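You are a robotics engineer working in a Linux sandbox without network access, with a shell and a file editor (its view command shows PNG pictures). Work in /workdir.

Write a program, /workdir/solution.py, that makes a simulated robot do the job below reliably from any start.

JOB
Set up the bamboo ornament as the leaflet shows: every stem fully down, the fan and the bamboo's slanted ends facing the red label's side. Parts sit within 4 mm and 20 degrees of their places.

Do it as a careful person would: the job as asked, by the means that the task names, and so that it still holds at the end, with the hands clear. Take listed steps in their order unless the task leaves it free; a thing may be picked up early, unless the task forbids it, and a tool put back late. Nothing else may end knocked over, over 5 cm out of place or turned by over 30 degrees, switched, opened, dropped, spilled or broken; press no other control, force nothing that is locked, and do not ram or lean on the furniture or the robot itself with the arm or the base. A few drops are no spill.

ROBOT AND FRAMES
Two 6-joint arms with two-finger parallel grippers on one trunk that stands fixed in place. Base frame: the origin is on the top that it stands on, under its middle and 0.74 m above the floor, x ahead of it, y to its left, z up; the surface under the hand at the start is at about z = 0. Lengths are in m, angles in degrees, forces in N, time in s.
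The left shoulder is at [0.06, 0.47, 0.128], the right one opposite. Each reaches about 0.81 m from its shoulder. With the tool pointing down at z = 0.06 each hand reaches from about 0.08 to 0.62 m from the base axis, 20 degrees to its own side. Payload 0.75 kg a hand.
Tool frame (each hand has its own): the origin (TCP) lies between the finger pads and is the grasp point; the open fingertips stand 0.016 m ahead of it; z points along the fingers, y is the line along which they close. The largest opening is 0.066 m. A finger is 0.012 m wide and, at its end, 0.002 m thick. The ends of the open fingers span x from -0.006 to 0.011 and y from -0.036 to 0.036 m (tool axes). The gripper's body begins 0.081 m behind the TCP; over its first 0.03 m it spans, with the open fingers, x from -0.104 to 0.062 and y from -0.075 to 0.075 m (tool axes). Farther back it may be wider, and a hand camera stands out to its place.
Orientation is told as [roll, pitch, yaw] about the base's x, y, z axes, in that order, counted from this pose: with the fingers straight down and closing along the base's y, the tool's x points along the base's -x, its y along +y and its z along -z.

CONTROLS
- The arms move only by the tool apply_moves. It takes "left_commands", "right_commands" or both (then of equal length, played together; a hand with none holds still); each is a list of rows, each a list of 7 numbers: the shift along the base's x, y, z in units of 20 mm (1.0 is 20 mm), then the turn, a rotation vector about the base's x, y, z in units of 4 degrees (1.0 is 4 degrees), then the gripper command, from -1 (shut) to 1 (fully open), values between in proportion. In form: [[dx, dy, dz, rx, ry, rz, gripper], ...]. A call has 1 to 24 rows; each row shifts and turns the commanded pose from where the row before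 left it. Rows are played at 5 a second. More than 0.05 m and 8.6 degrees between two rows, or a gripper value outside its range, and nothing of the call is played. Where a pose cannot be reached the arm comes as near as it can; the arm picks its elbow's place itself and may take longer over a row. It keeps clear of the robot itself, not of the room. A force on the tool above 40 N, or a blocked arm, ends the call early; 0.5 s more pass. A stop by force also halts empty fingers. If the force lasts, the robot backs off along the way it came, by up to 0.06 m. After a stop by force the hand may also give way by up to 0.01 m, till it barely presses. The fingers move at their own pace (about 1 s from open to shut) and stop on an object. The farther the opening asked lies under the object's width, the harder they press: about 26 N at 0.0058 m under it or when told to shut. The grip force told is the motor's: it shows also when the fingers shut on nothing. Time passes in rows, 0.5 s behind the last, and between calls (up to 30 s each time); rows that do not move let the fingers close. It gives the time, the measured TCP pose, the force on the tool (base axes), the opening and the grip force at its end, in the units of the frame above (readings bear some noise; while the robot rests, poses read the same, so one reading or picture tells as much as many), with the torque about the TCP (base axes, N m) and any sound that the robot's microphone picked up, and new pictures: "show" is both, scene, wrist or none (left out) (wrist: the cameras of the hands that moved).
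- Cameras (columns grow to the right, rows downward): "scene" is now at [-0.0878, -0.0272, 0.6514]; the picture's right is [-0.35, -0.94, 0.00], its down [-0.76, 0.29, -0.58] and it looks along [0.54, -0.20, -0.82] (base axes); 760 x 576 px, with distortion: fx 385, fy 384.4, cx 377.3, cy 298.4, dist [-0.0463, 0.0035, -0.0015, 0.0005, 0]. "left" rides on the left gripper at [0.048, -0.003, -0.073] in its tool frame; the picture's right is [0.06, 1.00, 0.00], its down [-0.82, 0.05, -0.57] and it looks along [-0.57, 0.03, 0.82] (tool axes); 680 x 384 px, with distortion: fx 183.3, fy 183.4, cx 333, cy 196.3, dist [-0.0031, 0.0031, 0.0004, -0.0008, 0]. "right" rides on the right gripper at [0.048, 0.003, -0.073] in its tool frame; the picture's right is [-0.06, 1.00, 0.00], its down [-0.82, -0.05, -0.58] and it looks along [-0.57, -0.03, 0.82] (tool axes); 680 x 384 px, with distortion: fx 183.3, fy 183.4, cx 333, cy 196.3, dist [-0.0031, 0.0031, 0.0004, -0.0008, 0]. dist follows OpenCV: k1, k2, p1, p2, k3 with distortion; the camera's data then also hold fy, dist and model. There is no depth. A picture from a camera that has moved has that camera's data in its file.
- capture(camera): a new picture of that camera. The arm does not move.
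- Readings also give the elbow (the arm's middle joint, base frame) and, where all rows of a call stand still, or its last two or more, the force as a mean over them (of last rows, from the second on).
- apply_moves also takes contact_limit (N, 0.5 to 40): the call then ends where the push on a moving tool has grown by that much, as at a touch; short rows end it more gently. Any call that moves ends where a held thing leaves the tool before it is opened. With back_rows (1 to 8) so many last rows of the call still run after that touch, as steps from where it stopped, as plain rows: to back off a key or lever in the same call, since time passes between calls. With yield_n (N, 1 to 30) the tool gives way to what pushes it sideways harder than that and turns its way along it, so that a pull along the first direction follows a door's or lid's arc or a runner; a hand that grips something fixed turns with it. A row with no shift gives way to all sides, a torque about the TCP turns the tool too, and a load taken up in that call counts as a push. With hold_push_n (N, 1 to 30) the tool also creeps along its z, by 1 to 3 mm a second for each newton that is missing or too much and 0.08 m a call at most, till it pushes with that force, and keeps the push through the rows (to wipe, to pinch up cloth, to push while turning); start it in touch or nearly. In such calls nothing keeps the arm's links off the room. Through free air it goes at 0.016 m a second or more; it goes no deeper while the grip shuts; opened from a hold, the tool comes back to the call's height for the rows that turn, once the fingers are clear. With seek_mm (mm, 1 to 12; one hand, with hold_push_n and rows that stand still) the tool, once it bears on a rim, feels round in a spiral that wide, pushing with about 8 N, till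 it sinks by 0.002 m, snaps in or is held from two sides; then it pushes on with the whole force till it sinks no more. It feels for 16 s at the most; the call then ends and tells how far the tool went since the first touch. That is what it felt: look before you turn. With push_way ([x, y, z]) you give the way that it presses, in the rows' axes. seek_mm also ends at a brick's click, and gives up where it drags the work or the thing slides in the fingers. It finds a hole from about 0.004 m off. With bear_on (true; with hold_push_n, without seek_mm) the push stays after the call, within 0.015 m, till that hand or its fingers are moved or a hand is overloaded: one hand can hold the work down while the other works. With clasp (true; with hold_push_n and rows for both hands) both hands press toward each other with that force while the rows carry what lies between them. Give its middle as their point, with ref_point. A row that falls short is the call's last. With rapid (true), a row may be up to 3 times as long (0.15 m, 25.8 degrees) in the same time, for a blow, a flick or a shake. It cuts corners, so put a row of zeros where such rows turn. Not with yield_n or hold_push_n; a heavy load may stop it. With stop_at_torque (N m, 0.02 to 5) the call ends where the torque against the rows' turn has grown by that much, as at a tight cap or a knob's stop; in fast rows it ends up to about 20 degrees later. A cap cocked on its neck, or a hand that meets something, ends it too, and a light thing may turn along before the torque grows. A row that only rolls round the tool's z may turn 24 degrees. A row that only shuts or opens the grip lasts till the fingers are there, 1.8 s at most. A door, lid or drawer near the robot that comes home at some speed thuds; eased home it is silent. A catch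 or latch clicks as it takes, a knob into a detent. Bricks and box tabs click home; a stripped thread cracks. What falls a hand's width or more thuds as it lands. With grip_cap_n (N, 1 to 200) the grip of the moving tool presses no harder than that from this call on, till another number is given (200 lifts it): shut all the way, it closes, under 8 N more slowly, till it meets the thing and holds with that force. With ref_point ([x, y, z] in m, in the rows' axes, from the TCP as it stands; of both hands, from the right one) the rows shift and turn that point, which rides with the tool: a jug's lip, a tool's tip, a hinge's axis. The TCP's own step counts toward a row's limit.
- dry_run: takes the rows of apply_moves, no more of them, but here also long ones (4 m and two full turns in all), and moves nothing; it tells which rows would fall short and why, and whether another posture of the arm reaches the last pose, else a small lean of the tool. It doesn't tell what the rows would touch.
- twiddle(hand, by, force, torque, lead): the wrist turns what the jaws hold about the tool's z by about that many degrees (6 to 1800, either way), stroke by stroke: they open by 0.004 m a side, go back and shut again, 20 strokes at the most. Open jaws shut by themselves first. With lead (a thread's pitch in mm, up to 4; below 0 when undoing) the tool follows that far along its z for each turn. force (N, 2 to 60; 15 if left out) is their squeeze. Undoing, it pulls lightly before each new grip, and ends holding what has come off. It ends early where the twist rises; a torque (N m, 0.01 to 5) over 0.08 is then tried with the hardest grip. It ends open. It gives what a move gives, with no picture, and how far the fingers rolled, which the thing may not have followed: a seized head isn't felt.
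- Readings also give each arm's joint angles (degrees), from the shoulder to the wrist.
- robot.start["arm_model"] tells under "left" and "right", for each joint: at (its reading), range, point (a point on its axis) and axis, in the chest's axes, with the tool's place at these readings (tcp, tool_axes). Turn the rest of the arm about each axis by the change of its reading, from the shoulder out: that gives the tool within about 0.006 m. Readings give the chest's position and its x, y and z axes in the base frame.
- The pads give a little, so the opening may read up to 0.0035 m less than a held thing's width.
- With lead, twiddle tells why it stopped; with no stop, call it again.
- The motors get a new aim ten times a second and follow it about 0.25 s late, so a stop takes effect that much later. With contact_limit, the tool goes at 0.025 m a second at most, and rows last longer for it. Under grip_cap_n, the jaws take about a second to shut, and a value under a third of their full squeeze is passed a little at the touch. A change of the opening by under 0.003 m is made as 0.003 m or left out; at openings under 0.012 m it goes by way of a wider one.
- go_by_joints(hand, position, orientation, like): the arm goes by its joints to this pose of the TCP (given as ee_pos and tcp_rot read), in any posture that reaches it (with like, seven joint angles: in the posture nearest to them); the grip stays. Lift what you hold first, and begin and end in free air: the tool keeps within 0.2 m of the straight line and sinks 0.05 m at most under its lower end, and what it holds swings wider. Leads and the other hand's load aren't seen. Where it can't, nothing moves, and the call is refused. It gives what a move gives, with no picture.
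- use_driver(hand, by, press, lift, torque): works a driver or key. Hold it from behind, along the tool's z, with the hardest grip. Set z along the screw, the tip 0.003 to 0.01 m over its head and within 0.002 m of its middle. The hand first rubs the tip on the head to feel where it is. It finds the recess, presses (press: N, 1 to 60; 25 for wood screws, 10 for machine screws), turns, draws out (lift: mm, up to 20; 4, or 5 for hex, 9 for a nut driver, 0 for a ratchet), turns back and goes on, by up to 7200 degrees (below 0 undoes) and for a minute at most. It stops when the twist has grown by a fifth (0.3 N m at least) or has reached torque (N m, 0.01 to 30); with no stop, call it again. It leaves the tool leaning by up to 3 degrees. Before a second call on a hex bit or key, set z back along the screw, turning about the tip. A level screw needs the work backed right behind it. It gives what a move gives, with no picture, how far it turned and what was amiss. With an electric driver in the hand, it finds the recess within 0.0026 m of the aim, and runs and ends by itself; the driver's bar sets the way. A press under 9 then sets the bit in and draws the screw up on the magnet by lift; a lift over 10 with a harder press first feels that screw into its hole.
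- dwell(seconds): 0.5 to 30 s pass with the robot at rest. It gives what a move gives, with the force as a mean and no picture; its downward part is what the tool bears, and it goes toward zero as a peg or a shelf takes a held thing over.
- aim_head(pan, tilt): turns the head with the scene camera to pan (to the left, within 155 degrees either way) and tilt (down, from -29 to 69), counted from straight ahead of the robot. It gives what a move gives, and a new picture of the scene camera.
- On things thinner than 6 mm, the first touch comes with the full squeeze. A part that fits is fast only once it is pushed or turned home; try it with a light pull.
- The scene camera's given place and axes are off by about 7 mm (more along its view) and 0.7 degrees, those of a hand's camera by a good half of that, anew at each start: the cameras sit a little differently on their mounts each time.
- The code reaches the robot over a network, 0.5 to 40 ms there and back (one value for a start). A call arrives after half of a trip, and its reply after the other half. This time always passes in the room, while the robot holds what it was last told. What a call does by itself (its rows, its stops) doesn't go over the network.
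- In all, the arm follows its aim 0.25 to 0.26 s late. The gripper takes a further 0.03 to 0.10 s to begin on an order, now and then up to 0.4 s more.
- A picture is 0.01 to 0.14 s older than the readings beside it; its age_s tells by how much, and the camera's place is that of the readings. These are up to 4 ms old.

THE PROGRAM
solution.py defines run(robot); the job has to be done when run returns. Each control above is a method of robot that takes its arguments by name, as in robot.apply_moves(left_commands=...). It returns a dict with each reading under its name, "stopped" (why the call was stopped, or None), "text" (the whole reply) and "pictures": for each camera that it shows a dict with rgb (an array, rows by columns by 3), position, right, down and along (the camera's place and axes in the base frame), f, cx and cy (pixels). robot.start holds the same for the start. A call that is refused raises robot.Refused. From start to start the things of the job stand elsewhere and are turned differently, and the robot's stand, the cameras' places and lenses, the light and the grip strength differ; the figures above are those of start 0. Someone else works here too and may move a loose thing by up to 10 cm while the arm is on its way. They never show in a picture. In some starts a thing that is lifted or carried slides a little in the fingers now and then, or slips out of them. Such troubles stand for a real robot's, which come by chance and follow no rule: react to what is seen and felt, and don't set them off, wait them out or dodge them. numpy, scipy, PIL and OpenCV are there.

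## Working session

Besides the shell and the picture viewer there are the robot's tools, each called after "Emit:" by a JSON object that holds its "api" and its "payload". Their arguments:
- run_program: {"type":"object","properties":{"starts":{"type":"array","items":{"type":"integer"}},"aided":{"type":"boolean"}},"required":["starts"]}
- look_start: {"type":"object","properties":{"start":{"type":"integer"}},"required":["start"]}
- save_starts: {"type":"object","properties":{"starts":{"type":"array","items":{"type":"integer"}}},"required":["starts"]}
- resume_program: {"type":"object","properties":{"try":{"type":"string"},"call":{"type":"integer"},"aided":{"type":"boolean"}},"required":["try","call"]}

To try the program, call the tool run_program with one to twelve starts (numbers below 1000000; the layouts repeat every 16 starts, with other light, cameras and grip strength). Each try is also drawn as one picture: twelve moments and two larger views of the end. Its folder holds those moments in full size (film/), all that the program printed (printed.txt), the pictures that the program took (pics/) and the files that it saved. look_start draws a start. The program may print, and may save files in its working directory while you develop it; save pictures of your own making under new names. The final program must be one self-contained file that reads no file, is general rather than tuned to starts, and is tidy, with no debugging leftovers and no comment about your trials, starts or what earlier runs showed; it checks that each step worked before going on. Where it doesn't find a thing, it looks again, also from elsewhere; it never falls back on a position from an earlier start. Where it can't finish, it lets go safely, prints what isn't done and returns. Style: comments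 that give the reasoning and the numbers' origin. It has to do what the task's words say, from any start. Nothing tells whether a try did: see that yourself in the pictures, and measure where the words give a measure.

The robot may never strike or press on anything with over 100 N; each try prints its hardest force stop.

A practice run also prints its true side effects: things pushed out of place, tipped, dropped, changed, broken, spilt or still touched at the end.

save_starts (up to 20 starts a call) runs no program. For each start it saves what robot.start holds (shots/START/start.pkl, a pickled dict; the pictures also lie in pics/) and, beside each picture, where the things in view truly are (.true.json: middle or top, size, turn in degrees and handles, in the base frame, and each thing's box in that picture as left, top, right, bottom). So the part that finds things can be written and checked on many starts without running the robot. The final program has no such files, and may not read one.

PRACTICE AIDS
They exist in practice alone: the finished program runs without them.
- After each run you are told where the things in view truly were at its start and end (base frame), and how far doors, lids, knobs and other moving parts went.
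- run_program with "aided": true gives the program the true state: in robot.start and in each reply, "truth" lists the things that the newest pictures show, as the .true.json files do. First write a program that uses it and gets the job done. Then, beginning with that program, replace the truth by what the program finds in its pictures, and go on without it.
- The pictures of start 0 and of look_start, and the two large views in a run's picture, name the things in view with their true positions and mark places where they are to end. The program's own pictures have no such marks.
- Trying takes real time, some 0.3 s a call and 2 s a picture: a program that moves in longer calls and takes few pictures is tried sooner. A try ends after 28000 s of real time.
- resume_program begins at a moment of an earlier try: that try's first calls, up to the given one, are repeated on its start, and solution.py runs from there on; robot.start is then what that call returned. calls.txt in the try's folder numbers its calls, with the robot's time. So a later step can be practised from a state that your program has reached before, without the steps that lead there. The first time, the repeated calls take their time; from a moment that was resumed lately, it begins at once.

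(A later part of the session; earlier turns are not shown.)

```bash
cd /workdir && cat src/e_view.py src/f_scene.py
```

```text
# ---------------------------------------------------------------- pictures

class Lens:
    """A hand camera, with its pictures' distortion taken out."""

    def __init__(self, picture):
        self.focal = np.array([picture["f"], picture.get("fy", picture["f"])])
        self.centre = np.array([picture["cx"], picture["cy"]])
        self.size = np.array(picture["rgb"].shape[1::-1])
        matrix = np.diag([*self.focal, 1.0])
        matrix[:2, 2] = self.centre
        self.maps = cv2.initUndistortRectifyMap(matrix, np.array(picture.get("dist", [0.0] * 5)),
                                                None, matrix, tuple(self.size), cv2.CV_32FC1)

    def straightened(self, rgb):
        return cv2.remap(np.ascontiguousarray(rgb), *self.maps, cv2.INTER_CUBIC)

    def pixels(self, points):
        """Of points in camera axes; those behind the camera land far outside the picture."""
        return points[..., :2] / np.maximum(points[..., 2:], 1e-4) * self.focal + self.centre

    def rays(self, pixels):
        return np.concatenate([(pixels - self.centre) / self.focal, np.ones_like(pixels[..., :1])], -1)

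    def open_area(self, camera, opening):
        """The pixels that the hand's own fingers do not cover, with 2 mm to spare."""
        area = np.ones(self.size[::-1], np.uint8)
        area[(self.maps[0] < 2) | (self.maps[0] > self.size[0] - 3)
             | (self.maps[1] < 2) | (self.maps[1] > self.size[1] - 3)] = 0
        for side in (-1, 1):
            corners = np.array([(x * MM, side * (opening / 2 + y * MM), (z + 2.5) * MM)
                                for z, x0, x1, thick in FINGER[:-1] for x in (x0 - 1, x1 + 1)
                                for y in (-1.5, thick + 1.5)])
            finger = self.pixels(carry(inverse(camera), corners))
            # Its carriage, too near the lens to project, fills the picture's lower corner.
            border, root = (side > 0) * self.size[0], finger[finger[:, 1].argmax(), 0]
            carriage = [(border, 0.44 * self.size[1]), (border, self.size[1]), (root, self.size[1])]
            cv2.fillConvexPoly(area, cv2.convexHull(np.vstack([finger, carriage]).astype(np.int32)), 0)
        return area


def lookup(image, pixels):
    """The image's values at the nearest pixels; what lies outside gets those of its border."""
    columns = np.clip(pixels[..., 0] + 0.5, 0, image.shape[1] - 1).astype(np.intp)
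    return image[np.clip(pixels[..., 1] + 0.5, 0, image.shape[0] - 1).astype(np.intp), columns]


def unhidden(eyes, points, solids, balls=None):
    """Whether nothing lies between each eye (..., 3) and each point (n, 3)."""
    toward = eyes[..., None, :] - points
    length = norm(toward)[..., None]
    steps = np.minimum(np.r_[4, 8, 13:60:7, 62:250:12] * MM, length - 25 * MM)
    probes = points[:, None] + steps[..., None] * (toward / length)[..., None, :]
    return gaps(probes, 0.0, solids, balls).min(-1) > 0


class View:
    """A picture of a hand camera, with the arm's reading at that time."""

    def __init__(self, arm, reply):
        self.arm, self.lens, self.reading = arm, arm.lens, arm.reading
        self.rgb = self.lens.straightened(reply["pictures"][arm.side]["rgb"])
        self.opening, self.screen = arm.width, arm.other.screen()
        self.bits = colour_bits(self.rgb) | OPEN
        self.bits *= self.lens.open_area(arm.camera, self.opening)
        self.place()

    def place(self):
        """Works out the camera's pose with the arm's errors as they are known by now."""
        self.camera = self.arm.true_tool(*self.reading, self.arm.errors) @ self.arm.camera

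    @property
    def eye(self):
        return self.camera[:3, 3]

    def pixels(self, points):
        return self.lens.pixels((points - self.eye) @ self.camera[:3, :3])

    def covers(self, points):
        return lookup(self.bits, self.pixels(points)) > 0

    def sees(self, points, solids):
        return unhidden(self.eye, points, solids, self.screen)

    def without(self, parts):
        """This view with these parts blanked out, so that their colours speak for nothing else."""
        rest = copy(self)
        rest.bits = self.bits.copy()
        for part in parts:
            for piece in part.kind.look.pieces:
                points = carry(inverse(self.camera) @ part.frame, piece.points)
                points = points[points[:, 2] > 20 * MM]
                if len(points) > 2:
                    hull = cv2.convexHull(self.lens.pixels(points).round().astype(np.int32))
                    spare = (2 * MM + 2 * piece.rough) * self.lens.focal[0] / points[:, 2].mean() + 1
                    cv2.fillConvexPoly(rest.bits, hull, 0)
                    cv2.polylines(rest.bits, [hull], True, 0, int(2 * spare))
        return rest

    def edges_of(self, things):
        """A picture that is 1 along the smooth outlines of these things (look, frame)."""
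        image = np.zeros(self.bits.shape, np.uint8)
        for look, frame in things:
            for piece in look.pieces:
                points = carry(inverse(self.camera) @ frame, piece.points)
                if piece.rough < MM and points[:, 2].min() > 20 * MM:
                    hull = cv2.convexHull((8 * self.lens.pixels(points)).round().astype(np.int32))
                    cv2.polylines(image, [hull], True, 1, 2, shift=3)
        return image

    def on_level(self, pixels, z):
        """Where the rays through these pixels meet a level plane."""
        rays = self.lens.rays(pixels) @ self.camera[:3, :3].T
        return self.eye + rays * (z - self.eye[2]) / np.minimum(rays[..., 2:], -1e-3)


# ---------------------------------------------------------------- the base's holes

def dark_spots(rgb):
    """The outlines (32 pixels each, to a fraction) of dark ellipses on a bright ground."""
    grey = rgb.astype(np.float32).mean(2)
    ground = cv2.morphologyEx(grey, cv2.MORPH_CLOSE, np.ones((51, 51), np.uint8))
    dark = ((grey < 0.62 * ground) & (ground > 110)).astype(np.uint8)
    angle = np.linspace(0, 2 * np.pi, 32, endpoint=False)
    circle, across = np.c_[np.cos(angle), np.sin(angle)], np.arange(-2, 3.01, 0.25)
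    spots = []
    for contour in cv2.findContours(dark, cv2.RETR_LIST, cv2.CHAIN_APPROX_NONE)[0]:
        if len(contour) < 7:
            continue
        middle, sizes, slant = cv2.fitEllipse(contour)
        half = np.array(sizes) / 2
        if not (0.6 < half[0] and half[1] < min(45, half[0] / 0.3)
                and 0.8 < cv2.contourArea(contour) / (np.pi * half.prod()) < 1.15
                and lookup(dark, np.array(middle))):
            continue
        axes = turn(Z, slant * DEG)[:2, :2]
        rim, outward = circle * half @ axes.T + middle, unit(circle / half @ axes.T)
        line = rim[:, None] + outward[:, None] * across[:, None]
        rise = np.diff(map_coordinates(grey, line[..., ::-1].transpose(2, 0, 1), order=1), axis=1)
        weight = np.maximum(rise, 0) ** 2 + 1e-9
        spots.append(rim + outward * (weight @ (across[1:] - 0.125) / weight.sum(1))[:, None])
    return spots


def find_holes(view):
    """Looks for the base's pattern of holes in one view. Gives the numbers of the holes found
    and the pixels of their middles, or None. The camera's pose may be some degrees off."""
    spots = []
    for outline in dark_spots(view.rgb):
        rim = view.on_level(outline, BASE_TOP * MM)[:, :2]
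        if norm(rim - view.eye[:2]).max() < 0.7:
            fit = np.linalg.lstsq(np.c_[2 * rim, np.ones(len(rim))], (rim ** 2).sum(1), rcond=None)[0]
            radii = norm(rim - fit[:2])
            if 4 * MM < radii.mean() < 19 * MM and radii.std() < 0.17 * radii.mean():
                spots.append((*fit[:2], radii.mean()))
    if len(spots) < 5:
        return None
    spots = np.array(spots)
    seen, model = spots[:, :2] @ [1, 1j], HOLES @ [1, 1j]
    alike = np.abs(np.log(spots[:, 2, None] / HOLE_RADII)) < 0.38
    # Any two spots taken for any two holes fix a turn, a scale and a shift; the best one wins.
    i, k = np.nonzero(alike)
    a, b = np.triu_indices(len(i), 1)
    usable = np.abs(model[k[a]] - model[k[b]]) > 50 * MM
    a, b = a[usable], b[usable]
    factor = (seen[i[a]] - seen[i[b]]) / (model[k[a]] - model[k[b]])
    usable = np.abs(np.abs(factor) - 1) < 0.25
    if not usable.any():
        return None
    a, factor = a[usable], factor[usable]
    guess = seen[i[a], None] + factor[:, None] * (model - model[k[a], None])
    apart = np.where(alike, np.abs(guess[:, None] - seen[:, None]), 1)
    best = apart[np.minimum(apart.min(1), 9 * MM).sum(1).argmin()]
    holes = np.flatnonzero(best.min(0) < 7 * MM)
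    if len(holes) < 6:
        return None
    middles = spots[best.argmin(0)[holes], :2]
    return holes, view.pixels(np.c_[middles, np.full(len(holes), BASE_TOP * MM)])


def level_pose(x, y, yaw):
    return along(X, x) @ along(Y, y) @ turn(Z, yaw)


def base_from_holes(view, holes, pixels):
    """(x, y, yaw) of the base as one view has it."""
    seen, model = view.on_level(pixels, BASE_TOP * MM)[:, :2] @ [1, 1j], HOLES[holes] @ [1, 1j]
    yaw = np.angle(np.vdot(model - model.mean(), seen - seen.mean()))
    middle = seen.mean() - np.exp(1j * yaw) * model.mean()
    return np.array([middle.real, middle.imag, yaw])


def calibrate(arms, sightings):
    """Fits both arms' errors and the base's place to views of its holes: [(view, holes, pixels)].
    Gives the base's pose and how badly each view fits (about 1 is usual)."""
    count = len(Arm.ERROR_SIZES)
    sizes = np.r_[Arm.ERROR_SIZES, Arm.ERROR_SIZES, 0.05, 0.05, 0.5]
    start = np.r_[arms[0].errors, arms[1].errors, base_from_holes(*sightings[-1])]
    # Besides the pixels' own noise, each view may be off as a whole by what the model leaves out.
    whiteners = []
    for view, _, pixels in sightings:
        points = carry(inverse(view.camera), view.on_level(pixels, BASE_TOP * MM))
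        nudges = twist(np.diag([0.4 * MM] * 3 + [0.12 * DEG] * 3))
        effects = (view.lens.pixels(carry(nudges, points)) - pixels).reshape(6, -1)
        spread = effects.T @ effects + 0.15 ** 2 * np.eye(pixels.size)
        whiteners.append(np.linalg.inv(np.linalg.cholesky(spread)))

    def misfits(x):
        mouths = carry(level_pose(*x[-3:]), HOLE_MOUTHS)
        result = [None] * len(sightings)
        for arm, errors in zip(arms, (x[:count], x[count:-3])):
            own = [n for n, sighting in enumerate(sightings) if sighting[0].arm is arm]
            if own:
                joints, tools = map(np.array, zip(*(sightings[n][0].reading for n in own)))
                cameras = arm.true_tool(joints, tools, errors) @ arm.mount @ twist(errors[9:])
                for n, seen in zip(own, arm.lens.pixels(carry(inverse(cameras), mouths))):
                    _, holes, pixels = sightings[n]
                    result[n] = whiteners[n] @ (seen[holes] - pixels).ravel()
        return result

    def residuals(x):
        return np.concatenate(misfits(x) + [x[:-3] / sizes[:-3]])

    x = least_squares(residuals, start, x_scale=sizes, loss="soft_l1", f_scale=2, max_nfev=40).x
    arms[0].errors, arms[1].errors = x[:count], x[count:-3]
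    return level_pose(*x[-3:]), np.array([np.sqrt(np.mean(m ** 2)) for m in misfits(x)])


# ---------------------------------------------------------------- what stands on the table

class Part:
    def __init__(self, kind, frame=None):
        self.kind = kind
        self.place = frame  # its frame, unless it is held; while it is lost, its last known one
        self.lost = frame is None
        self.holder = None  # the Arm that has it; then `grip` is its frame in the tool's
        self.grip = None

    @property
    def frame(self):
        return self.holder.tool @ self.grip if self.holder else self.place

    def put(self, frame):
        self.place, self.lost = trued(frame), False
        if self.holder:
            self.grip = inverse(self.holder.tool) @ self.place

    def pass_to(self, arm):
        """Notes that this arm now has it, or none."""
        frame = self.frame
        if self.holder:
            self.holder.load = None
        self.holder = arm
        if arm:
            arm.load = self
        self.put(frame)

    def balls_in(self, frame):
        balls = self.kind.balls()
        return np.c_[carry(frame, balls[:, :3]), balls[:, 3]]

    def point(self, height):
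        """A point of its axis, so many mm over its foot."""
        return self.frame[:3, 3] + np.multiply.outer(np.multiply(height, MM), self.frame[:3, 2])

    @property
    def upright(self):
        return self.frame[2, 2] > 0.94


# The fingertips may come close to the table for a thing that lies there: it counts as lower then.
TABLE, LOW_TABLE = (Solid(ORIGIN, (-1000, 1500), (-1500, 1500), (-200, top)) for top in (0, -5))
# The robot's own mast and arm bases, and the neighbouring work place with its leads, boxes and
# chart, which is simply kept out of. It starts 0.15 m to the robot's left at the nearest.
FIXED = [cylinder(ORIGIN, 58, (0, 60)), cylinder(shift([-0.01, 0, 0]), 45, (0, 300)),
         Solid(ORIGIN, (-160, 20), (-70, 70), (300, 750))]
for _shoulder in SHOULDERS.values():
    FIXED += [cylinder(shift(_shoulder * [1, 1, 0]), 112, (0, 22)),
              cylinder(shift(_shoulder * [1, 1, 0]), 72, (0, 160))]
NEIGHBOUR = [Solid(ORIGIN, (150, 410), (185, 900), (0, 16)),
             Solid(ORIGIN, (390, 800), (150, 900), (0, 105)),
             Solid(ORIGIN, (500, 800), (270, 900), (0, 330))]
# Till the table has been looked over, all of it counts as covered with things as high as a
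# sprig in its stand, its middle as high as the tall bamboo, and its far side as the leaflet.
UNSEEN = [Solid(ORIGIN, (-50, 800), (-750, 200), (0, 135)),
          Solid(ORIGIN, (120, 800), (-300, 200), (0, 195)),
          Solid(ORIGIN, (470, 800), (-550, 150), (0, 270))]


class Scene:
    def __init__(self):
        self.rng = np.random.default_rng(0)
        self.base = None      # its pose
        self.leaflet = None   # its pose
        self.stands = {}      # a solid for each of STANDS
        self.parts = [Part(kind) for kind in ORDER]
        self.unseen = UNSEEN  # where there may be things not yet found
        self.sought = []      # the parts that the last search did not find

    @property
    def unsure(self):
        """Whether a part has gone missing and has not been looked for since."""
        return any(part.lost and part not in self.sought for part in self.parts)

    def mind_the_lost(self):
        """Keeps the arms above wherever a lost part may be: within 0.2 m of its last place, since
        things are moved by 0.1 m and may roll on, or anywhere if it was never seen."""
        self.sought = [part for part in self.parts if part.lost]
        self.unseen = UNSEEN[-1:] if self.leaflet is None else []
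        for part in self.sought:
            height = (0, part.kind.length + STAND_FLOOR)
            self.unseen.append(Solid(ORIGIN, (-50, 800), (-750, 200), height) if part.place is None
                               else cylinder(shift(part.place[:3, 3] * [1, 1, 0]), 200, height))

    def standing(self, without=None):
        """The parts whose places are known and that no hand holds."""
        return [part for part in self.parts if not (part is without or part.lost or part.holder)]

    def things(self, without=None, base=True):
        """The solids of all that has been found, which may hide something or be in the way."""
        found = list(self.stands.values())
        if base and self.base is not None:
            found.append(Solid(self.base, (-BASE_HALF, BASE_HALF), (-BASE_HALF, BASE_HALF), (0, RIM_TOP)))
        if self.leaflet is not None:
            found += leaflet_solids(self.leaflet)
        return found + [solid for part in self.standing(without) for solid in part.kind.solids(part.frame)]

    def looks(self, without=None):
        return [(BASE_LOOK, self.base)] + [(part.kind.look, part.frame) for part in self.standing(without)]

    def obstacles(self, without=None, table=TABLE):
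        return self.things(without) + FIXED + NEIGHBOUR + self.unseen + [table]

    def seat(self, hole):
        """The frame of a part that stands fully down in a hole."""
        return self.base @ shift([*HOLES[hole], HOLE_FLOOR * MM])

    def hole_of(self, part):
        """The number of the base's hole that a part stands in, or None."""
        if part.lost or part.holder or not part.upright:
            return None
        foot = carry(inverse(self.base), part.point([0]))[0]
        apart = norm(HOLES - foot[:2])
        return apart.argmin() if apart.min() < 7 * MM and foot[2] < (BASE_TOP - 5) * MM else None

    def part_in(self, hole):
        return next((part for part in self.parts if self.hole_of(part) == hole), None)

    def move_base(self, frame):
        for part in self.parts:
            if self.hole_of(part) is not None:
                part.put(frame @ inverse(self.base) @ part.frame)
        self.base = frame

    def done(self, hole):
        """Whether the hole's part is in it, with about half of the job's 20 degrees to spare and
        a millimetre of its 4 for the error in measuring."""
        part = self.part_in(hole)
        if part is None or part.kind is not ORDER[hole]:
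            return False
        turned = wrapped((heading(part.frame) - heading(self.base)) * part.kind.faces)
        return part.frame[2, 3] < (HOLE_FLOOR + 3) * MM and abs(turned) <= 11 * DEG * part.kind.faces


def leaflet_solids(frame):
    return [Solid(frame @ turn(X, -LEAFLET_LEAN), (-LEAFLET_HALF, LEAFLET_HALF), (0, 40),
                  (0, LEAFLET_SLOPE)),
            Solid(frame, (-LEAFLET_HALF, LEAFLET_HALF), (60, 195), (0, 110))]
```

```bash
cd /workdir && cat src/g_find.py
```

```text
# ---------------------------------------------------------------- finding things by their colours

def bits_at(view, frames, points):
    """The view's colour bits (poses, points) where it shows these points of a thing."""
    seen_from = (inverse(view.camera) @ frames).astype(np.float32)
    x, y, z = (seen_from[:, i, :3] @ points.T + seen_from[:, i, 3:] for i in range(3))
    z = np.maximum(z, np.float32(1e-3))
    (fx, fy), (cx, cy), (width, height) = (
        v.tolist() for v in (view.lens.focal, view.lens.centre + 0.5, view.lens.size))
    return view.bits.ravel()[np.clip(y / z * fy + cy, 0, height - 1).astype(np.int32) * width
                             + np.clip(x / z * fx + cx, 0, width - 1).astype(np.int32)]


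def agreement(look, frames, views, shown=None):
    """How well the views' colours bear out a thing at each of these poses: near 1 if each of its
    sections is seen in its colours, 0 if nothing is known, below 0 if they speak against it.
    Near views count most. `shown` may tell for each view which patches nothing else hides."""
    count, points = len(look.points), np.vstack([look.points, look.around])
    right, wrong = np.zeros((2, len(frames), count), np.float32)
    filled, empty = np.zeros((2, len(frames), len(look.around)), np.float32)
    for n, view in enumerate(views):
        bits = bits_at(view, frames, points)
        bits, around = bits[:, :count], bits[:, count:]
        eyes = carry(inverse(frames), view.eye[None])[:, 0].astype(np.float32)
        distance = norm(eyes - look.points.mean(0))[:, None]
        trust = np.minimum(1, 0.22 / distance) ** 2
        facing = np.maximum(eyes @ look.areas.T - (look.points * look.areas).sum(1), 0) * (trust / distance)
        if shown is not None:
            facing *= shown[n]
        hit = bits & look.good > 0
        right += facing * hit
        wrong += facing * ((bits > 0) & ~hit & (bits & look.idle == 0))
        filled += trust * (around & look.colour > 0)
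        empty += trust * ((around > 0) & (around & look.colour == 0))
    shares = (look.sections[:, None] == np.unique(look.sections)).astype(np.float32)
    shares /= norm(look.areas) @ shares
    right, wrong = right @ shares, wrong @ shares
    score = ((right - wrong) / (right + wrong + 0.04)).mean(1)
    if len(look.around):
        # A point beside the thing may lie before or behind it in most views, but not in all.
        score -= 0.7 * np.clip((filled - 2 * empty) / (filled + empty + 0.1), 0, 1).mean(1)
    return score


class Guess:
    """What is expected of a pose before looking: a frame, and by how much (one sigma) it may be
    shifted along and turned about the axes of a pivot."""

    def __init__(self, frame, pivot, millimetres, degrees):
        self.frame, self.pivot = frame, pivot
        self.spread = np.r_[np.broadcast_to(millimetres, 3) * MM, np.broadcast_to(degrees, 3) * DEG]

    def frames(self, steps):
        """The poses that lie so many sigmas off."""
        return trued(self.pivot @ twist(steps * self.spread) @ inverse(self.pivot) @ self.frame)


def level_guess(frame, millimetres, degrees):
    return Guess(frame, frame, (millimetres, millimetres, 0), (0, 0, degrees))


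def evolve(score, crowd, vary, rounds=12, size=150):
    """The best of a crowd that is thinned out and varied again and again, ever less."""
    scores = score(crowd)
    for scale, kept in zip(np.geomspace(1, 0.06, rounds), np.geomspace(size / 5, 4, rounds)):
        best = np.argsort(-scores)[:int(kept)]
        young = vary(crowd[np.resize(best, size)], scale)
        crowd, scores = np.concatenate([crowd[best], young]), np.r_[scores[best], score(young)]
    return crowd[scores.argmax()]


def search_near(look, guess, views, rng, solids):
    """The pose near a guess that the colours bear out best, as steps of that guess."""
    shown = [view.sees(carry(guess.frame, look.points), solids) for view in views]

    def score(steps):
        return agreement(look, guess.frames(steps), views, shown) - 0.004 * (steps ** 2).sum(1)

    def vary(steps, scale):
        return steps + scale * rng.normal(0, 0.8, steps.shape) * (rng.random(steps.shape) < 0.6)

    return evolve(score, rng.normal(0, 1, (400, 6)) * np.linspace(0, 1.3, 400)[:, None], vary)


def search_level(look, views, places, yaws, rng):
    """The best pose on the table for a thing at or near one of the places (x, y), and its score."""
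    def score(poses):
        return agreement(look, level_pose(*poses.T), views)

    def vary(poses, scale):
        return poses + scale * rng.normal(0, [10 * MM, 10 * MM, 8 * DEG], poses.shape)

    best = evolve(score, np.c_[places, yaws], vary)
    return level_pose(*best), score(best[None])[0]


# The space over the table in which parts are looked for, a point every centimetre.
SPACE = (grid(np.arange(-40, 680, 10), np.arange(-660, 260, 10), np.r_[8:160:12]) * MM).astype(np.float32)


def likely_places(colour, views, others):
    """Points of SPACE, 2 cm apart, that most views show in this colour, the likeliest first."""
    right, wrong, hits = np.zeros((3, len(SPACE)), np.float32)
    for view in views:
        # Widened, as a thin thing would fall between the points.
        wide = cv2.dilate(view.bits & colour, np.ones((5, 5), np.uint8)) | view.bits & OPEN
        wide[[0, -1]] = wide[:, [0, -1]] = 0
        bits = lookup(wide, view.pixels(SPACE))
        hit, trust = bits & colour > 0, np.minimum(1, 0.22 / norm(SPACE - view.eye)) ** 2
        right, wrong, hits = right + trust * hit, wrong + trust * (bits == OPEN), hits + hit
    support = (right - 0.6 * wrong) / (right + wrong + 0.6) * (hits > 1)
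    best = np.argsort(-support)[:8000]
    points = SPACE[best[support[best] > 0.1]]
    points, places = points[gaps(points, 0.0, others) > 5 * MM], []
    while len(points) and len(places) < 400:
        places.append(points[0])
        points = points[norm(points - points[0]) > 18 * MM]
    return np.array(places).reshape(-1, 3)


def search_part(kind, views, places, others, base, rng):
    """The likeliest pose of a part whose colour is at one of the places, and its score."""
    hull = np.vstack([piece.points[::3] for piece in kind.look.pieces])
    core = along(Z, np.linspace(36, kind.length - 10, 6) * MM)[:, :3, 3]

    def rest(frames):
        """How far each is over what it could rest on (a top, a hole's floor), in mm."""
        lowest = carry(frames, hull)[..., 2].min(1) / MM
        on_base = np.abs(carry(inverse(base), frames[:, :3, 3])[:, :2]).max(1) < BASE_HALF * MM
        upright = frames[:, 2, 2] > 0.94
        return lowest - np.where(on_base, np.where(upright, HOLE_FLOOR, RIM_TOP), upright * STAND_FLOOR / 2)

    def score(frames):
        # It may also lean on something, so being off the ground costs only so much.
        adrift = np.maximum(np.minimum(rest(frames), 25), -rest(frames))
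        overlap = np.maximum(4 * MM - gaps(carry(frames, core), 0.0, others).min(1), 0) / MM
        return agreement(kind.look, frames, views) - 0.015 * np.maximum(adrift - 3, 0) - 0.05 * overlap

    def vary(frames, scale):
        # About the heart or about the foot, as either may be known better than the other.
        pivots = along(Z, rng.choice([0, kind.heart], len(frames)) * MM)
        steps = rng.normal(0, [5 * MM] * 2 + [8 * MM] + [10 * DEG] * 2 + [50 * DEG], (len(frames), 6))
        return frames @ pivots @ twist(scale * steps * (rng.random(steps.shape) < 0.5)) @ inverse(pivots)

    # It stands, or else it lies on its side, stands on its head, or leans on something.
    found = []
    for tilts, count in ((0,), 600), ((45, 80, 85, 90, 180), 1200):
        hearts = places[(rng.random(count) ** 2 * len(places)).astype(int)] + rng.normal(0, 4 * MM, (count, 3))
        frames = (shift(hearts) @ turn(Z, rng.uniform(0, 2 * np.pi, count))
                  @ turn(X, rng.choice(tilts, count) * DEG)
                  @ turn(Z, rng.uniform(0, 2 * np.pi, count)) @ along(Z, -kind.heart * MM))
        frames[::2, 2, 3] -= rest(frames[::2]) * MM
        found.append(evolve(score, frames, vary, rounds=13))
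    return found, score(np.array(found))


# ---------------------------------------------------------------- measuring things by their outlines

def outline(look, frame, view):
    """Points on a thing's outlines in a view, with a row for each: its place in the thing's
    frame, the outward direction in the picture, and its piece's roughness, colours and tint."""
    seen_from = inverse(view.camera) @ frame
    eye, rows, polygons = inverse(seen_from)[:3, 3], [np.zeros((0, 11))], []
    for piece in look.pieces:
        points = carry(seen_from, piece.points)
        pixels, shown = view.lens.pixels(points), points[:, 2] > 8 * MM
        if piece.normals is not None:
            shown &= (unit(eye - piece.points) * piece.normals).sum(1) > 0.12
            second = np.flatnonzero(shown & np.roll(shown, -1))
            first = (second + 1) % len(points)
        else:
            first = np.flatnonzero(shown)
            if len(first) > 2:
                first = first[cv2.convexHull(pixels[first].astype(np.float32), returnPoints=False)[:, 0]]
            second = np.roll(first, -1)
        if len(first) < 3:
            continue
        sides = pixels[second] - pixels[first]
        outward = unit(sides)[:, ::-1] * [1, -1]
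        # A point every 2.5 pixels, as the middle of the piece is seen; 90 points at the most.
        pixel = norm(points.mean(0)) / view.lens.focal[0]
        ends = np.r_[0, np.cumsum(np.minimum(
            norm(sides), norm(piece.points[second] - piece.points[first]) / pixel))]
        count = int(np.clip(ends[-1] / 2.5, 4, 90))
        at = np.interp((np.arange(count) + 0.5) * ends[-1] / count, ends, np.arange(len(ends)))
        side, share = at.astype(int), at[:, None] % 1
        hull = len(polygons) if piece.normals is None else -1
        rows.append(np.c_[piece.points[first[side]] * (1 - share) + piece.points[second[side]] * share,
                          outward[side], piece.colours[first[side]] & piece.colours[second[side]],
                          np.tile([piece.rough, *piece.tint, hull], (count, 1))])
        if hull >= 0:
            polygons.append((pixels[first], outward, piece.rough / pixel))
    rows = np.vstack(rows)
    pixels = view.lens.pixels(carry(seen_from, rows[:, :3]))
    keep = lookup(view.bits, pixels) > 0
    for n, (corners, outward, rough) in enumerate(polygons):
        inside = (pixels @ outward.T - (corners * outward).sum(1)).max(1) < 0.5 + rough
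        keep &= ~inside | (rows[:, 10] == n) | (rows[:, 10] < 0)
    rows = rows[keep]
    return rows[:, :3], rows[:, 3:5], rows[:, 6], rows[:, 5].astype(np.uint16), rows[:, 7:10]


ACROSS = np.arange(-15, 15.1, 0.5)  # pixels across an outline at which its edge is looked for


def edge_profiles(view, line, outward, colours, tint):
    """Along the line through each point of an outline: how sharply the picture changes, and how
    much that looks like the edge of this thing. Its colours help but are not a must, since a
    glossy skin mirrors its surroundings where it is seen at a slant."""
    sideways = (0.7 * outward[:, None, ::-1] * [1, -1]).astype(np.float32)
    rgb = sum(cv2.remap(view.rgb, line + n * sideways, None, cv2.INTER_LINEAR).astype(np.float32)
              for n in (-1, 0, 1)) / 3
    bits = lookup(view.bits, line)
    step = np.roll(rgb, 2, 1) - np.roll(rgb, -2, 1)
    change = np.where(colours[:, None], norm(step), np.maximum((step * tint[:, None]).sum(2), 0))
    own = bits & colours[:, None] > 0
    inside = sum(np.roll(own, n, 1) * 1.0 for n in (2, 3, 5)) / 3
    outside = sum(np.roll(own, -n, 1) * 1.0 for n in (3, 4, 6)) / 3
    contrast = change / (40 + np.minimum(np.roll(rgb, 3, 1), np.roll(rgb, -3, 1)).mean(2))
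    likeness = np.tanh(1.5 * contrast) * np.where(colours[:, None], (FLOOR + (1.1 - FLOOR) * inside) * (1 - 0.75 * outside), GAIN)
    likeness *= ((change >= np.roll(change, 1, 1)) & (change > np.roll(change, -1, 1))
                 & (np.roll(bits, 2, 1) > 0) & (np.roll(bits, -2, 1) > 0) & (np.abs(ACROSS) < 12.5))
    return change, likeness


FLOOR, GAIN = 0.3, 1.0
Fit = namedtuple("Fit", "frame steps doubt support count merit")
# Support, the share of an outline that met an edge: 0.6 to 1 for a true fit, under 0.45 for a false one.
FOUND, SURE = 0.5, 0.6


class Fitter:
    """Fits a thing's outline to the edges in some views, near a guess. Solids may hide it.
    Edges that `known` things (look, frame) account for count for little: the rim of a hole is
    easily taken for the foot that hangs before it. Each view as a whole may be off by `wobble`."""

    Edges = namedtuple("Edges", "slopes magnify noise change likeness novel")

    def __init__(self, look, guess, views, solids, known=(), wobble=0.5 * MM):
        self.look, self.guess, self.views, self.solids, self.wobble = look, guess, views, solids, wobble
        self.explained = [view.edges_of(known) for view in views]

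    def edges(self, steps):
        """A row for each outline point that shows at a pose. Its slopes tell how far it moves
        outward, in pixels, with each of the steps and with each view's wobble."""
        frames = self.guess.frames(steps + np.vstack([np.zeros(6), 0.01 * np.eye(6)]))
        blocks = []
        for n, view in enumerate(self.views):
            traits = outline(self.look, frames[0], view)
            free = view.sees(carry(frames[0], traits[0]), self.solids) if len(traits[0]) else []
            if not np.any(free):
                continue
            points, outward, rough, colours, tint = (trait[free] for trait in traits)
            places = carry(frames, points)
            pixels = view.pixels(places)
            magnify = norm(view.pixels(places[0] + MM * unit(np.cross(
                places[0] - view.eye, outward[:, ::-1] * [1, -1] @ view.camera[:3, :2].T))) - pixels[0]) / MM
            slopes = np.zeros((len(points), 6 + 2 * len(self.views)))
            slopes[:, :6] = ((pixels[1:] - pixels[0]) * outward).sum(2).T / 0.01
            slopes[:, 6 + 2 * n:8 + 2 * n] = outward * self.wobble * magnify[:, None]
            line = (pixels[0][:, None] + outward[:, None] * ACROSS[:, None]).astype(np.float32)
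            change, likeness = edge_profiles(view, line, outward, colours, tint)
            blocks.append((slopes, magnify, np.hypot(0.35, rough * magnify), change, likeness,
                           likeness * (1 - 0.85 * lookup(self.explained[n], line))))
        return self.Edges(*map(np.concatenate, zip(*blocks))) if blocks else None

    @staticmethod
    def rewards(edges, width):
        """What each point gains by lying at each place on its line, if it may be off by `width`."""
        near = np.zeros(edges.novel.shape)
        for n in range(-9, 10):
            near = np.maximum(near, np.roll(edges.novel, n, 1) * np.exp(-0.5 * (n / 2 / width[:, None]) ** 2))
        return np.log1p(near / 0.25)

    def leap(self, steps, rng):
        """The best pose within the lines' reach, as far as the outline moves in proportion."""
        edges = self.edges(steps)
        if edges is None:
            return steps
        table = self.rewards(edges, np.hypot(edges.noise + 0.4, self.wobble * edges.magnify))
        slopes, starts = edges.slopes[:, :6], np.arange(len(table)) * len(ACROSS)

        def score(crowd):
            at = np.clip(2 * ((crowd - steps) @ slopes.T - ACROSS[0]) + 0.5, 0, len(ACROSS) - 1).astype(np.intp)
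            return table.ravel()[starts + at].sum(1) / 3 - 0.5 * (crowd ** 2).sum(1)

        def vary(crowd, scale):
            # By about as many pixels in every direction, unless the guess is narrower than that.
            spread = np.linalg.inv(np.eye(6) + slopes.T @ slopes / len(slopes) / (2.5 * scale) ** 2)
            return crowd + rng.normal(0, 1, crowd.shape) * rng.random((len(crowd), 1)) @ np.linalg.cholesky(spread).T

        return evolve(score, vary(np.tile(steps, (1500, 1)), 3), vary, size=300)

    def refine(self, steps=np.zeros(6), slack=1.2 * MM):
        """The fit nearest to a pose, which may be off by `slack`."""
        state = np.r_[steps, np.zeros(2 * len(self.views))]
        for reach in np.geomspace(slack, 0.3 * MM, 3):
            edges = self.edges(state[:6])
            if edges is None:
                return Fit(self.guess.frames(state[:6]), state[:6], np.eye(6), 0, 0, 0)
            rows, expected = np.arange(len(edges.noise)), edges.slopes[:, 6:] @ state[6:]
            width = np.hypot(edges.noise + 0.4, reach * edges.magnify)
            peak = (edges.novel * np.exp(-0.5 * ((ACROSS - expected[:, None]) / width[:, None]) ** 2)).argmax(1)
            before, top, after = (edges.change[rows, np.clip(peak + n, 0, len(ACROSS) - 1)] for n in (-1, 0, 1))
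            found = ACROSS[peak] + 0.25 * np.clip((after - before) / (2 * top - before - after + 1e-6), -1, 1)
            slopes, offsets = edges.slopes / edges.noise[:, None], (found - expected) / edges.noise
            move, novel = np.zeros(len(state)), edges.novel[rows, peak]
            for tolerance in (width / edges.noise, (width / edges.noise + 1.5) / 2, 1.5):
                left = offsets - slopes @ move
                # Neighbouring points err alike, so each counts for a third only.
                weight = np.minimum(1, 2 * novel) / (1 + (left / tolerance) ** 2) ** 1.5 / 3
                normal = slopes.T * weight @ slopes + np.eye(len(state))
                move = np.linalg.solve(normal, slopes.T @ (weight * offsets) - state)
            state = state + move
        met = (np.abs(left) < 2.5) & (edges.likeness[rows, peak] > MET)
        reward = np.log1p(novel * np.exp(-0.5 * (left / 1.5) ** 2) / 0.25).mean()
        return Fit(self.guess.frames(state[:6]), state[:6], np.linalg.inv(normal)[:6, :6], met.mean(), len(met),
                   reward - 0.006 * state @ state)

    def locate(self, rng, by_colour=False):
        """The best fit anywhere near the guess. A loose guess is first narrowed down by colour."""
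        starts = [np.zeros(6)]
        if by_colour:
            starts.append(search_near(self.look, self.guess, self.views, rng, self.solids))
        best = max((self.refine(self.leap(steps, rng)) for steps in starts), key=lambda fit: fit.merit)
        for _ in range(2):
            best = max(best, self.refine(self.leap(best.steps, rng)), key=lambda fit: fit.merit)
        return best


MET = 0.14


def part_guess(kind, frame, millimetres, degrees, turning):
    return Guess(frame, frame @ along(Z, kind.heart * MM), millimetres,
                 (degrees, degrees, turning if kind.faces else 0))


def best_views(views, points, count):
    """Those that have most of the points in the picture, and are nearest."""
    worth = np.array([view.covers(points).mean() / norm(view.eye - points.mean(0)) for view in views])
    return [views[n] for n in np.argsort(-worth)[:count] if worth[n] > 0]


def axis_points(kind, frame):
    return carry(frame, along(Z, np.linspace(25, kind.length, 5) * MM)[:, :3, 3])


def fit_standing(kind, frame, views, scene, others):
    """Fits a part near a frame. Few views leave its lean unsure, so standing plumb on the table
    or in a hole is tried as well, and taken unless it fits clearly worse."""
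    views = best_views(views, axis_points(kind, frame), 5)
    fit = locate(kind.look, part_guess(kind, frame, 5, 7, 30), views, scene.rng, others)
    if fit.frame[2, 2] > 0.9:
        heart = carry(fit.frame, kind.heart * MM * Z[None])[0]
        floor = min((0, STAND_FLOOR, HOLE_FLOOR), key=lambda z: abs(z - fit.frame[2, 3] / MM))
        plumb = level_pose(*heart[:2], heading(fit.frame)) @ along(Z, floor * MM)
        other = locate(kind.look, part_guess(kind, plumb, (3, 3, 2), 1, 15), views, scene.rng, others)
        if other.support > fit.support - 0.04:
            return other
    return fit


def find_part(kind, views, scene):
    """Looks for a part anywhere among the things found so far. Gives the best Fit, or None.
    A candidate found by colour has to be borne out by its outline; else the next one is tried."""
    others = scene.things()
    rest = [view.without(scene.standing()) for view in views]
    places, fits = likely_places(kind.colour, rest, others + FIXED), []
    for _ in range(4):
        if not len(places) or any(fit.support > SURE for fit in fits):
            break
        near = norm(places - places[0]) < 0.13
        frames, scores = search_part(kind, rest, places[near][:30], others + FIXED, scene.base, scene.rng)
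        for frame, score in zip(frames, scores):
            if score > max(0.1, scores.max() - 0.15):
                fits.append(fit_standing(kind, frame, views, scene, others))
        places = places[~near]
    return max((fit for fit in fits if fit.count > 40), key=lambda fit: fit.support, default=None)


def find_block(look, views, middle, reach, scene, solids):
    """Looks for the base or a stand within reach of a point. Gives a Fit."""
    rng = scene.rng
    frame, _ = search_level(look, views, middle[:2] + rng.uniform(-reach, reach, (2500, 2)),
                            rng.uniform(-np.pi, np.pi, 2500), rng)
    views = best_views(views, carry(frame, look.points[::5]), 5)
    return locate(look, level_guess(frame, 5, 5), views, rng, solids)


def find_stands(views, scene):
    """Looks for a stand under each upright part that is in none yet."""
    for part in scene.standing():
        foot = part.point([0]) * [1, 1, 0]
        if part.upright and gaps(foot, 0.0, scene.things(part))[0] > 0:
            fits = {half: find_block(look, views, foot[0], 60 * MM, scene, scene.things())
                    for half, look in STANDS.items()}
            (x, y), fit = max(fits.items(), key=lambda item: item[1].support)
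            stand = Solid(fit.frame, (-x, x), (-y, y), (0, STAND_TOP))
            if fit.support > FOUND and stand.distance(foot + 10 * MM * Z)[0] < -5 * MM:
                scene.stands[x, y] = stand


def find_leaflet(views, scene):
    """It leans at the table's far side and faces the robot."""
    rng = scene.rng
    frame, score = search_level(LEAFLET_LOOK, views, rng.uniform([0.3, -0.5], [0.65, 0.2], (3000, 2)),
                                rng.uniform(-130, -50, 3000) * DEG, rng)
    return frame if score > 0.3 else None


def borne_out(fit):
    return fit.support > FOUND and fit.count > 30


def belied(fit):
    return fit.support < 0.38 and fit.count > 50


def track_base(views, scene):
    """Follows the base if it has been nudged or moved, and then corrects each view's camera by
    it, so that what is measured in them is true to the base's holes."""
    hiding = scene.things(base=False) + [solid for part in scene.parts if part.holder
                                         for solid in part.kind.solids(part.frame)]
    fit = refine(BASE_LOOK, level_guess(scene.base, 2, 1), views, hiding, slack=4 * MM)
    if fit.count > 60 and fit.support < FOUND:
        other = find_block(BASE_LOOK, views, scene.base[:3, 3], 0.13, scene, hiding)
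        if borne_out(other) and other.support > fit.support + 0.15:
            fit = other
    if borne_out(fit):
        scene.move_base(fit.frame)
    for view in views:
        seen = refine(BASE_LOOK, Guess(scene.base, view.camera, 0.8, 0.25), [view], hiding, wobble=0)
        if borne_out(seen):
            view.camera = scene.base @ inverse(seen.frame) @ view.camera
    return borne_out(fit)


def grip_guess(part, scale):
    """A held part may have slid along the pads, and swung about the line between them."""
    tool, axis = part.holder.tool, part.frame[:3, 2]
    across = unit(np.cross(tool[:3, 1], axis))
    pivot = pose(np.c_[across, np.cross(axis, across), axis],
                 part.point((tool[:3, 3] - part.point(0)) @ axis / MM))
    return Guess(part.frame, pivot, scale * np.array([2.5, 1.5, 3]),
                 scale * np.array([2, 4, 6 if part.kind.faces else 0]))
```

```bash
cd /workdir && cat src/h_plan.py
```

```text
# ---------------------------------------------------------------- where to look from

def outlooks(arm, targets, distances, shun_other):
    """Postures, clear of everything, from which the arm's camera has one of the targets in the
    open upper part of its picture. Gives them with the camera's poses."""
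    count, rng = len(targets), arm.scene.rng
    roll = rng.uniform(-np.pi, np.pi, count) * (rng.random(count) < 0.5)
    tools = (tool_facing(rng.uniform(-np.pi, np.pi, count), rng.uniform(0, 85 * DEG, count))
             @ turn(Z, roll))
    cameras = tools @ arm.camera
    pixels = rng.uniform([0.2, 0.16], [0.8, 0.33], (count, 2)) * arm.lens.size
    rays = unit((cameras[:, :3, :3] @ arm.lens.rays(pixels)[..., None])[..., 0])
    tools[:, :3, 3] = targets - rays * rng.uniform(*distances, (count, 1)) - cameras[:, :3, 3]
    q, room = posture(tools, arm.shoulder)
    good = np.flatnonzero(room > 2 * DEG)[:400]
    good = good[arm.clearance(q[good], shun_other=shun_other) > 16 * MM]
    return q[good], tools[good] @ arm.camera


def showing(lens, area, cameras, points, near):
    """How well each camera shows each point, from 0 to 1, and from which direction. Beyond `near`
    things get small; flat views come out dark, and steep ones hide a part's stem under its head."""
    toward = cameras[..., None, :3, 3] - points
    inside = lookup(area, lens.pixels(carry(inverse(cameras), points))) > 0
    slope = np.interp(unit(toward)[..., 2], [0.25, 0.5, 0.87, 1], [0.02, 1, 1, 0.35])
    return inside * slope * np.minimum(1, near / norm(toward)) ** 2, unit(toward)


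def offers(arm, points, weights, distances, earlier, solids, shun_other=False):
    """Outlooks on some points: postures, camera poses, and how much each adds to earlier views.
    A point that has been seen is worth less, and hardly anything from the same direction."""
    targets = points[arm.scene.rng.choice(len(points), 4000, p=weights / weights.sum())]
    q, cameras = outlooks(arm, targets, distances, shun_other)
    near = np.mean(distances)
    gain, directions = showing(arm.lens, arm.lens.open_area(arm.camera, arm.width), cameras, points, near)
    for view in earlier:
        seen, direction = showing(view.lens, view.bits, view.camera, points, near)
        alike = np.exp(-norm(directions - direction) ** 2 / 0.6)
        gain *= 1 - seen * view.sees(points, solids) * (0.3 + 0.65 * alike)
    best = np.argsort(-gain @ weights)[:max(60, 4000 // len(points))]
    free = unhidden(cameras[best, :3, 3], points, solids, arm.other.screen() if shun_other else None)
    return q[best], cameras[best], (gain[best] * free) @ weights


# ---------------------------------------------------------------- how to hold a part

AZIMUTHS = np.arange(0, 360, 10) * DEG
BACK_OFF = 45 * MM              # the fingers come and go along their own axis from this far
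HOVER = (HOLE_DEPTH + 12) * MM  # over its seat, a part waits 12 mm above the hole
LET_GO = 12 * MM                # it is let go this far above its seat, and slides down the rest
SPARE = 10 * MM                 # the fingers open at least this much wider than what they take
REPICK, HANDOVER = 6, 12        # what these detours cost, on the scale of ease()


class Grasps:
    """The ways to hold a kind of part. Each has a height on its axis, a tilt (0: from the top,
    180: from the foot) and a depth (how far the TCP goes past the axis), and comes in all
    AZIMUTHS round the axis. `tools` are the tool's poses in the part's frame."""

    def __init__(self, kind):
        hold, self.tilt, self.depth = grid(range(len(kind.holds)), np.r_[0:91:10, 110, 130, 155, 180],
                                           [-12, -7, 0]).T
        self.height, half = np.array(kind.holds)[hold.astype(int)].T
        self.width = 2 * half * MM
        self.tools = (along(Z, self.height[:, None] * MM) @ tool_facing(AZIMUTHS, self.tilt[:, None] * DEG)
                      @ along(Z, self.depth[:, None] * MM))
        # A hold with the fingertips alone is less sure, and so is one from the side: there the
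        # part can swing about the line between the pads, and the arm is at its softest.
        self.cost = (self.depth / 9) ** 2 + np.sin(self.tilt * DEG) ** 2
        own = kind.solids(ORIGIN)
        self.usable = np.zeros(self.tools.shape[:2], bool)
        for n, tools in enumerate(self.tools):
            if self.depth[n] < -10 and half[n] > STEM:
                continue
            tools = tools if kind.depth else tools[:1]
            shut, apart = gripper_balls(self.width[n] + 3 * MM), gripper_balls(self.width[n] + SPARE)
            coming = tools[:, None] @ along(Z, np.linspace(0, -BACK_OFF, 4))
            self.usable[n] = ((gaps(carry(tools, shut[:, :3]), shut[:, 3], own).min(-1) > 0)
                              & (gaps(carry(coming, apart[:, :3]), apart[:, 3], own).min((1, 2)) > 4 * MM))

    def rate(self, rating, wanted):
        """Applies a rating to the wanted grasps; gives a table (way, azimuth) of costs."""
        costs = np.full(self.usable.shape, np.inf)
        for width in np.unique(self.width):
            chosen = np.broadcast_to(wanted, costs.shape) & (self.width == width)[:, None]
            if chosen.any():
                costs[chosen] = rating(self.tools[chosen], width)
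        return costs


GRASPS = {kind: Grasps(kind) for kind in set(ORDER)}


def ease(arm, stages, solids, shun_other=False):
    """Rates short straight moves that belong together. A stage is (tool poses, opening).
    Gives a cost for each move, infinite where it cannot be made."""
    q, room = posture(np.array([tools for tools, _ in stages]), arm.shoulder)
    swing, room = np.abs(q - q[0]).max((0, 2)), room.min(0)
    gap = np.where((room > 0) & (swing < 55 * DEG), AMPLE, -1.0)
    for postures, (_, opening) in zip(q, stages):
        alive = np.flatnonzero(gap > 0)
        for some in np.array_split(alive, len(alive) // 600 + 1):
            gap[some] = np.minimum(gap[some], arm.clearance(postures[some], gripper_balls(opening),
                                                            solids, shun_other))
    cost = (6 * np.exp(-gap.clip(0) / (5 * MM)) + 1.5 * np.exp(-room.clip(0) / (7 * DEG))
            + (swing / (35 * DEG)) ** 2)
    return np.where(gap > 1 * MM, cost, np.inf)


def backed_off(tools, share=1.0):
    return tools @ along(Z, -share * BACK_OFF)


def open_stages(tools, width):
    return [(backed_off(tools, share), width + SPARE) for share in (0, 0.5, 1)]


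def best_opening(arm, tool, width, solids):
    """The opening that leaves as much room inside the fingers as outside, up to 14 mm a side."""
    q = posture(backed_off(tool, np.linspace(0, 1, 4)), arm.shoulder)[0]
    return max(np.minimum(width + np.r_[8:29:4] * MM, WIDEST), key=lambda opening: min(
        (opening - width) / 2, arm.clearance(q, gripper_balls(opening), solids).min()))


def placing_ease(arm, part, hole, tools, width):
    """For grasps given as tool poses in the frame of the hole's seat."""
    seat = arm.scene.seat(hole)
    return ease(arm, open_stages(seat @ along(Z, LET_GO) @ tools, width)
                + [(seat @ along(Z, HOVER) @ tools, width)], arm.scene.obstacles(part))


def way_out(part):
    """The shift that frees a part: up its axis out of a hole, else straight up."""
    return (part.frame[:3, 2] if part.upright else Z) * HOVER


def picking_ease(arm, part, tools, width):
    tools = part.frame @ tools
    cost = ease(arm, open_stages(tools, width) + [(shift(way_out(part)) @ tools, width)],
                arm.scene.obstacles(part, LOW_TABLE))
    tips = gripper_balls(width + SPARE)[[0, 3, len(FINGER_BALLS), len(FINGER_BALLS) + 3], :3]
    return np.where(carry(tools, tips)[..., 2].min(-1) > 2 * MM, cost, np.inf)


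def best_of(tables):
    """The cheapest entry of {arm: costs (way, azimuth)}: cost, arm, way, azimuth."""
    arm = min(tables, key=lambda arm: tables[arm].min())
    return tables[arm].min(), arm, *np.unravel_index(tables[arm].argmin(), tables[arm].shape)


class Plan:
    """The costs of bringing a part into its hole. One that no hand can put in facing the right
    way goes in turned and is picked up again. `whim` adds chance, so that a new try differs."""

    def __init__(self, arms, part, hole, whim):
        self.arms, self.part, self.hole = arms, part, hole
        self.grasps = grasps = GRASPS[part.kind]
        self.holding = np.where(grasps.usable, grasps.cost[:, None], np.inf)
        self.holding += whim * arms[0].scene.rng.random(self.holding.shape)
        placing = {arm: grasps.rate(lambda *grasp: placing_ease(arm, part, hole, *grasp),
                                    grasps.usable.any(1, keepdims=True)) for arm in arms}
        count = len(AZIMUTHS)
        # What is left to do once it is in the hole, turned by each of the AZIMUTHS.
        self.turning = np.zeros(count)
        if part.kind.faces:
            once = REPICK + np.array([min((self.holding + costs + np.roll(costs, -n, 1)).min()
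                                          for costs in placing.values()) for n in range(count)])
            once[::count // part.kind.faces] = 0
            self.turning = np.min([once[n] + np.roll(once, n) for n in range(count)], 0)
        # What is left to do once a hand has it in each grasp.
        self.home = {arm: np.min([np.roll(costs, -n, 1) + self.turning[n] for n in range(count)], 0)
                     for arm, costs in placing.items()}

    def taking_over(self, taker, tool, width):
        """The costs (way, azimuth) of taking the part out of a hand that has it at `tool`.
        If the taker cannot place it either, it hands it back in another grasp."""
        giver = np.vstack([np.c_[carry(frame, balls[:, :3]), balls[:, 3]] for frame, opening in
                           open_stages(tool, width)[::2] for balls in [gripper_balls(opening)]])

        def rating(tools, width):
            balls = gripper_balls(width + SPARE)
            centres = carry(np.array([tools, backed_off(tools, 0.6)]), balls[:, :3])
            gap = gaps(centres, balls[:, 3], [], (giver[:, :3], giver[:, 3])).min((0, 2))
            return np.where(gap > 4 * MM, 8 * np.exp(-gap.clip(0) / (6 * MM)), np.inf)

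        costs = self.holding + np.minimum(self.home[taker], 2 * HANDOVER)
        draw = costs + 5 * taker.scene.rng.random(costs.shape)
        return costs + self.grasps.rate(rating, np.isfinite(costs) & (draw <= np.sort(draw, None)[800]))

    def first_grasp(self):
        """Cost, arm, way and azimuth of the best way to pick the part up."""
        grasps = self.grasps
        picking = {arm: self.holding + grasps.rate(lambda *grasp: picking_ease(arm, self.part, *grasp),
                                                   grasps.usable) for arm in self.arms}
        totals = {arm: picking[arm] + self.home[arm] for arm in self.arms}
        if best_of(totals)[0] > HANDOVER + 6:
            for arm, costs in picking.items():
                for way in np.argsort(costs.min(1))[:14]:
                    grasp = way, costs[way].argmin()
                    if np.isfinite(costs[grasp]):
                        rest = self.taking_over(arm.other, grasps.tools[grasp], grasps.width[way]).min()
                        totals[arm][grasp] = min(totals[arm][grasp], costs[grasp] + HANDOVER + rest)
        return best_of(totals)

    def seating(self):
        """Cost and turn of the best way to put the part in as it is held."""
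        arm = self.part.holder
        costs = self.turning + placing_ease(arm, self.part, self.hole,
                                            turn(Z, AZIMUTHS) @ inverse(self.part.grip), arm.width)
        return costs.min(), AZIMUTHS[costs.argmin()]

    def meeting(self):
        """Where both hands can have the held part: its frame, and the taker's way and azimuth."""
        giver, taker, grasps = self.part.holder, self.part.holder.other, self.grasps
        rng, solids, held = giver.scene.rng, giver.scene.obstacles(), inverse(self.part.grip)
        costs, found = self.taking_over(taker, held, giver.width), []
        for grasp in zip(*np.unravel_index(np.argsort(costs, None)[:30], costs.shape)):
            # Between the arms and low, so that it would not fall far.
            frames = (pose(Rotation.random(3000, rng).as_matrix(),
                           rng.uniform([0.15, -0.2, 0.1], [0.42, 0.2, 0.3], (3000, 3)))
                      @ along(Z, -self.part.kind.heart * MM))
            hands = (giver, held, giver.width), (taker, grasps.tools[grasp], grasps.width[grasp[0]])
            for arm, tool, _ in hands:
                frames = frames[posture(frames @ tool, arm.shoulder)[1] > 5 * DEG]
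            frames = frames[giver.clearance(posture(frames @ held, giver.shoulder)[0], shun_other=False) > 20 * MM]
            if len(frames):
                total = (costs[grasp] + 4 * frames[:, 2, 3]
                         + sum(ease(arm, open_stages(frames @ tool, width), solids) for arm, tool, width in hands))
                found.append((total.min(), frames[total.argmin()], *grasp))
        cost, *best = min(found, key=lambda entry: entry[0], default=[np.inf])
        if not np.isfinite(cost):
            raise Trouble(f"the {self.part.kind.name} cannot be handed over as it is held")
        return best


def resting_place(part):
    """The tool pose that lays a held part as low as it can on a free piece of the table."""
    arm, count = part.holder, 6000
    rng, solids = arm.scene.rng, arm.scene.obstacles(table=LOW_TABLE)
    tools = (tool_facing(rng.uniform(-np.pi, np.pi, count), rng.uniform(0, 80 * DEG, count))
             @ turn(Z, rng.uniform(-np.pi, np.pi, count)))
    balls = arm.on_tool()
    lowest = (carry(tools, balls[:, :3])[..., 2] - balls[:, 3]).min(1)
    tools[:, :3, 3] = np.c_[rng.uniform([0.1, -0.35], [0.45, 0.12], (count, 2)), 3 * MM - lowest]
    tools = tools[posture(tools, arm.shoulder)[1] > 0]
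    own = part.balls_in(part.grip)
    centres = carry(tools, own[:, :3])
    cost = (ease(arm, open_stages(tools, arm.width) + [(shift(HOVER * Z) @ tools, arm.width)], solids)
            + centres[..., 2].mean(1) / (5 * MM)
            + (AMPLE - gaps(centres, own[:, 3], solids[:-1]).min(1)) / (2 * MM))
    if not np.isfinite(cost).any():
        raise Trouble(f"there is no room to put the {part.kind.name} down")
    return tools[cost.argmin()]
```

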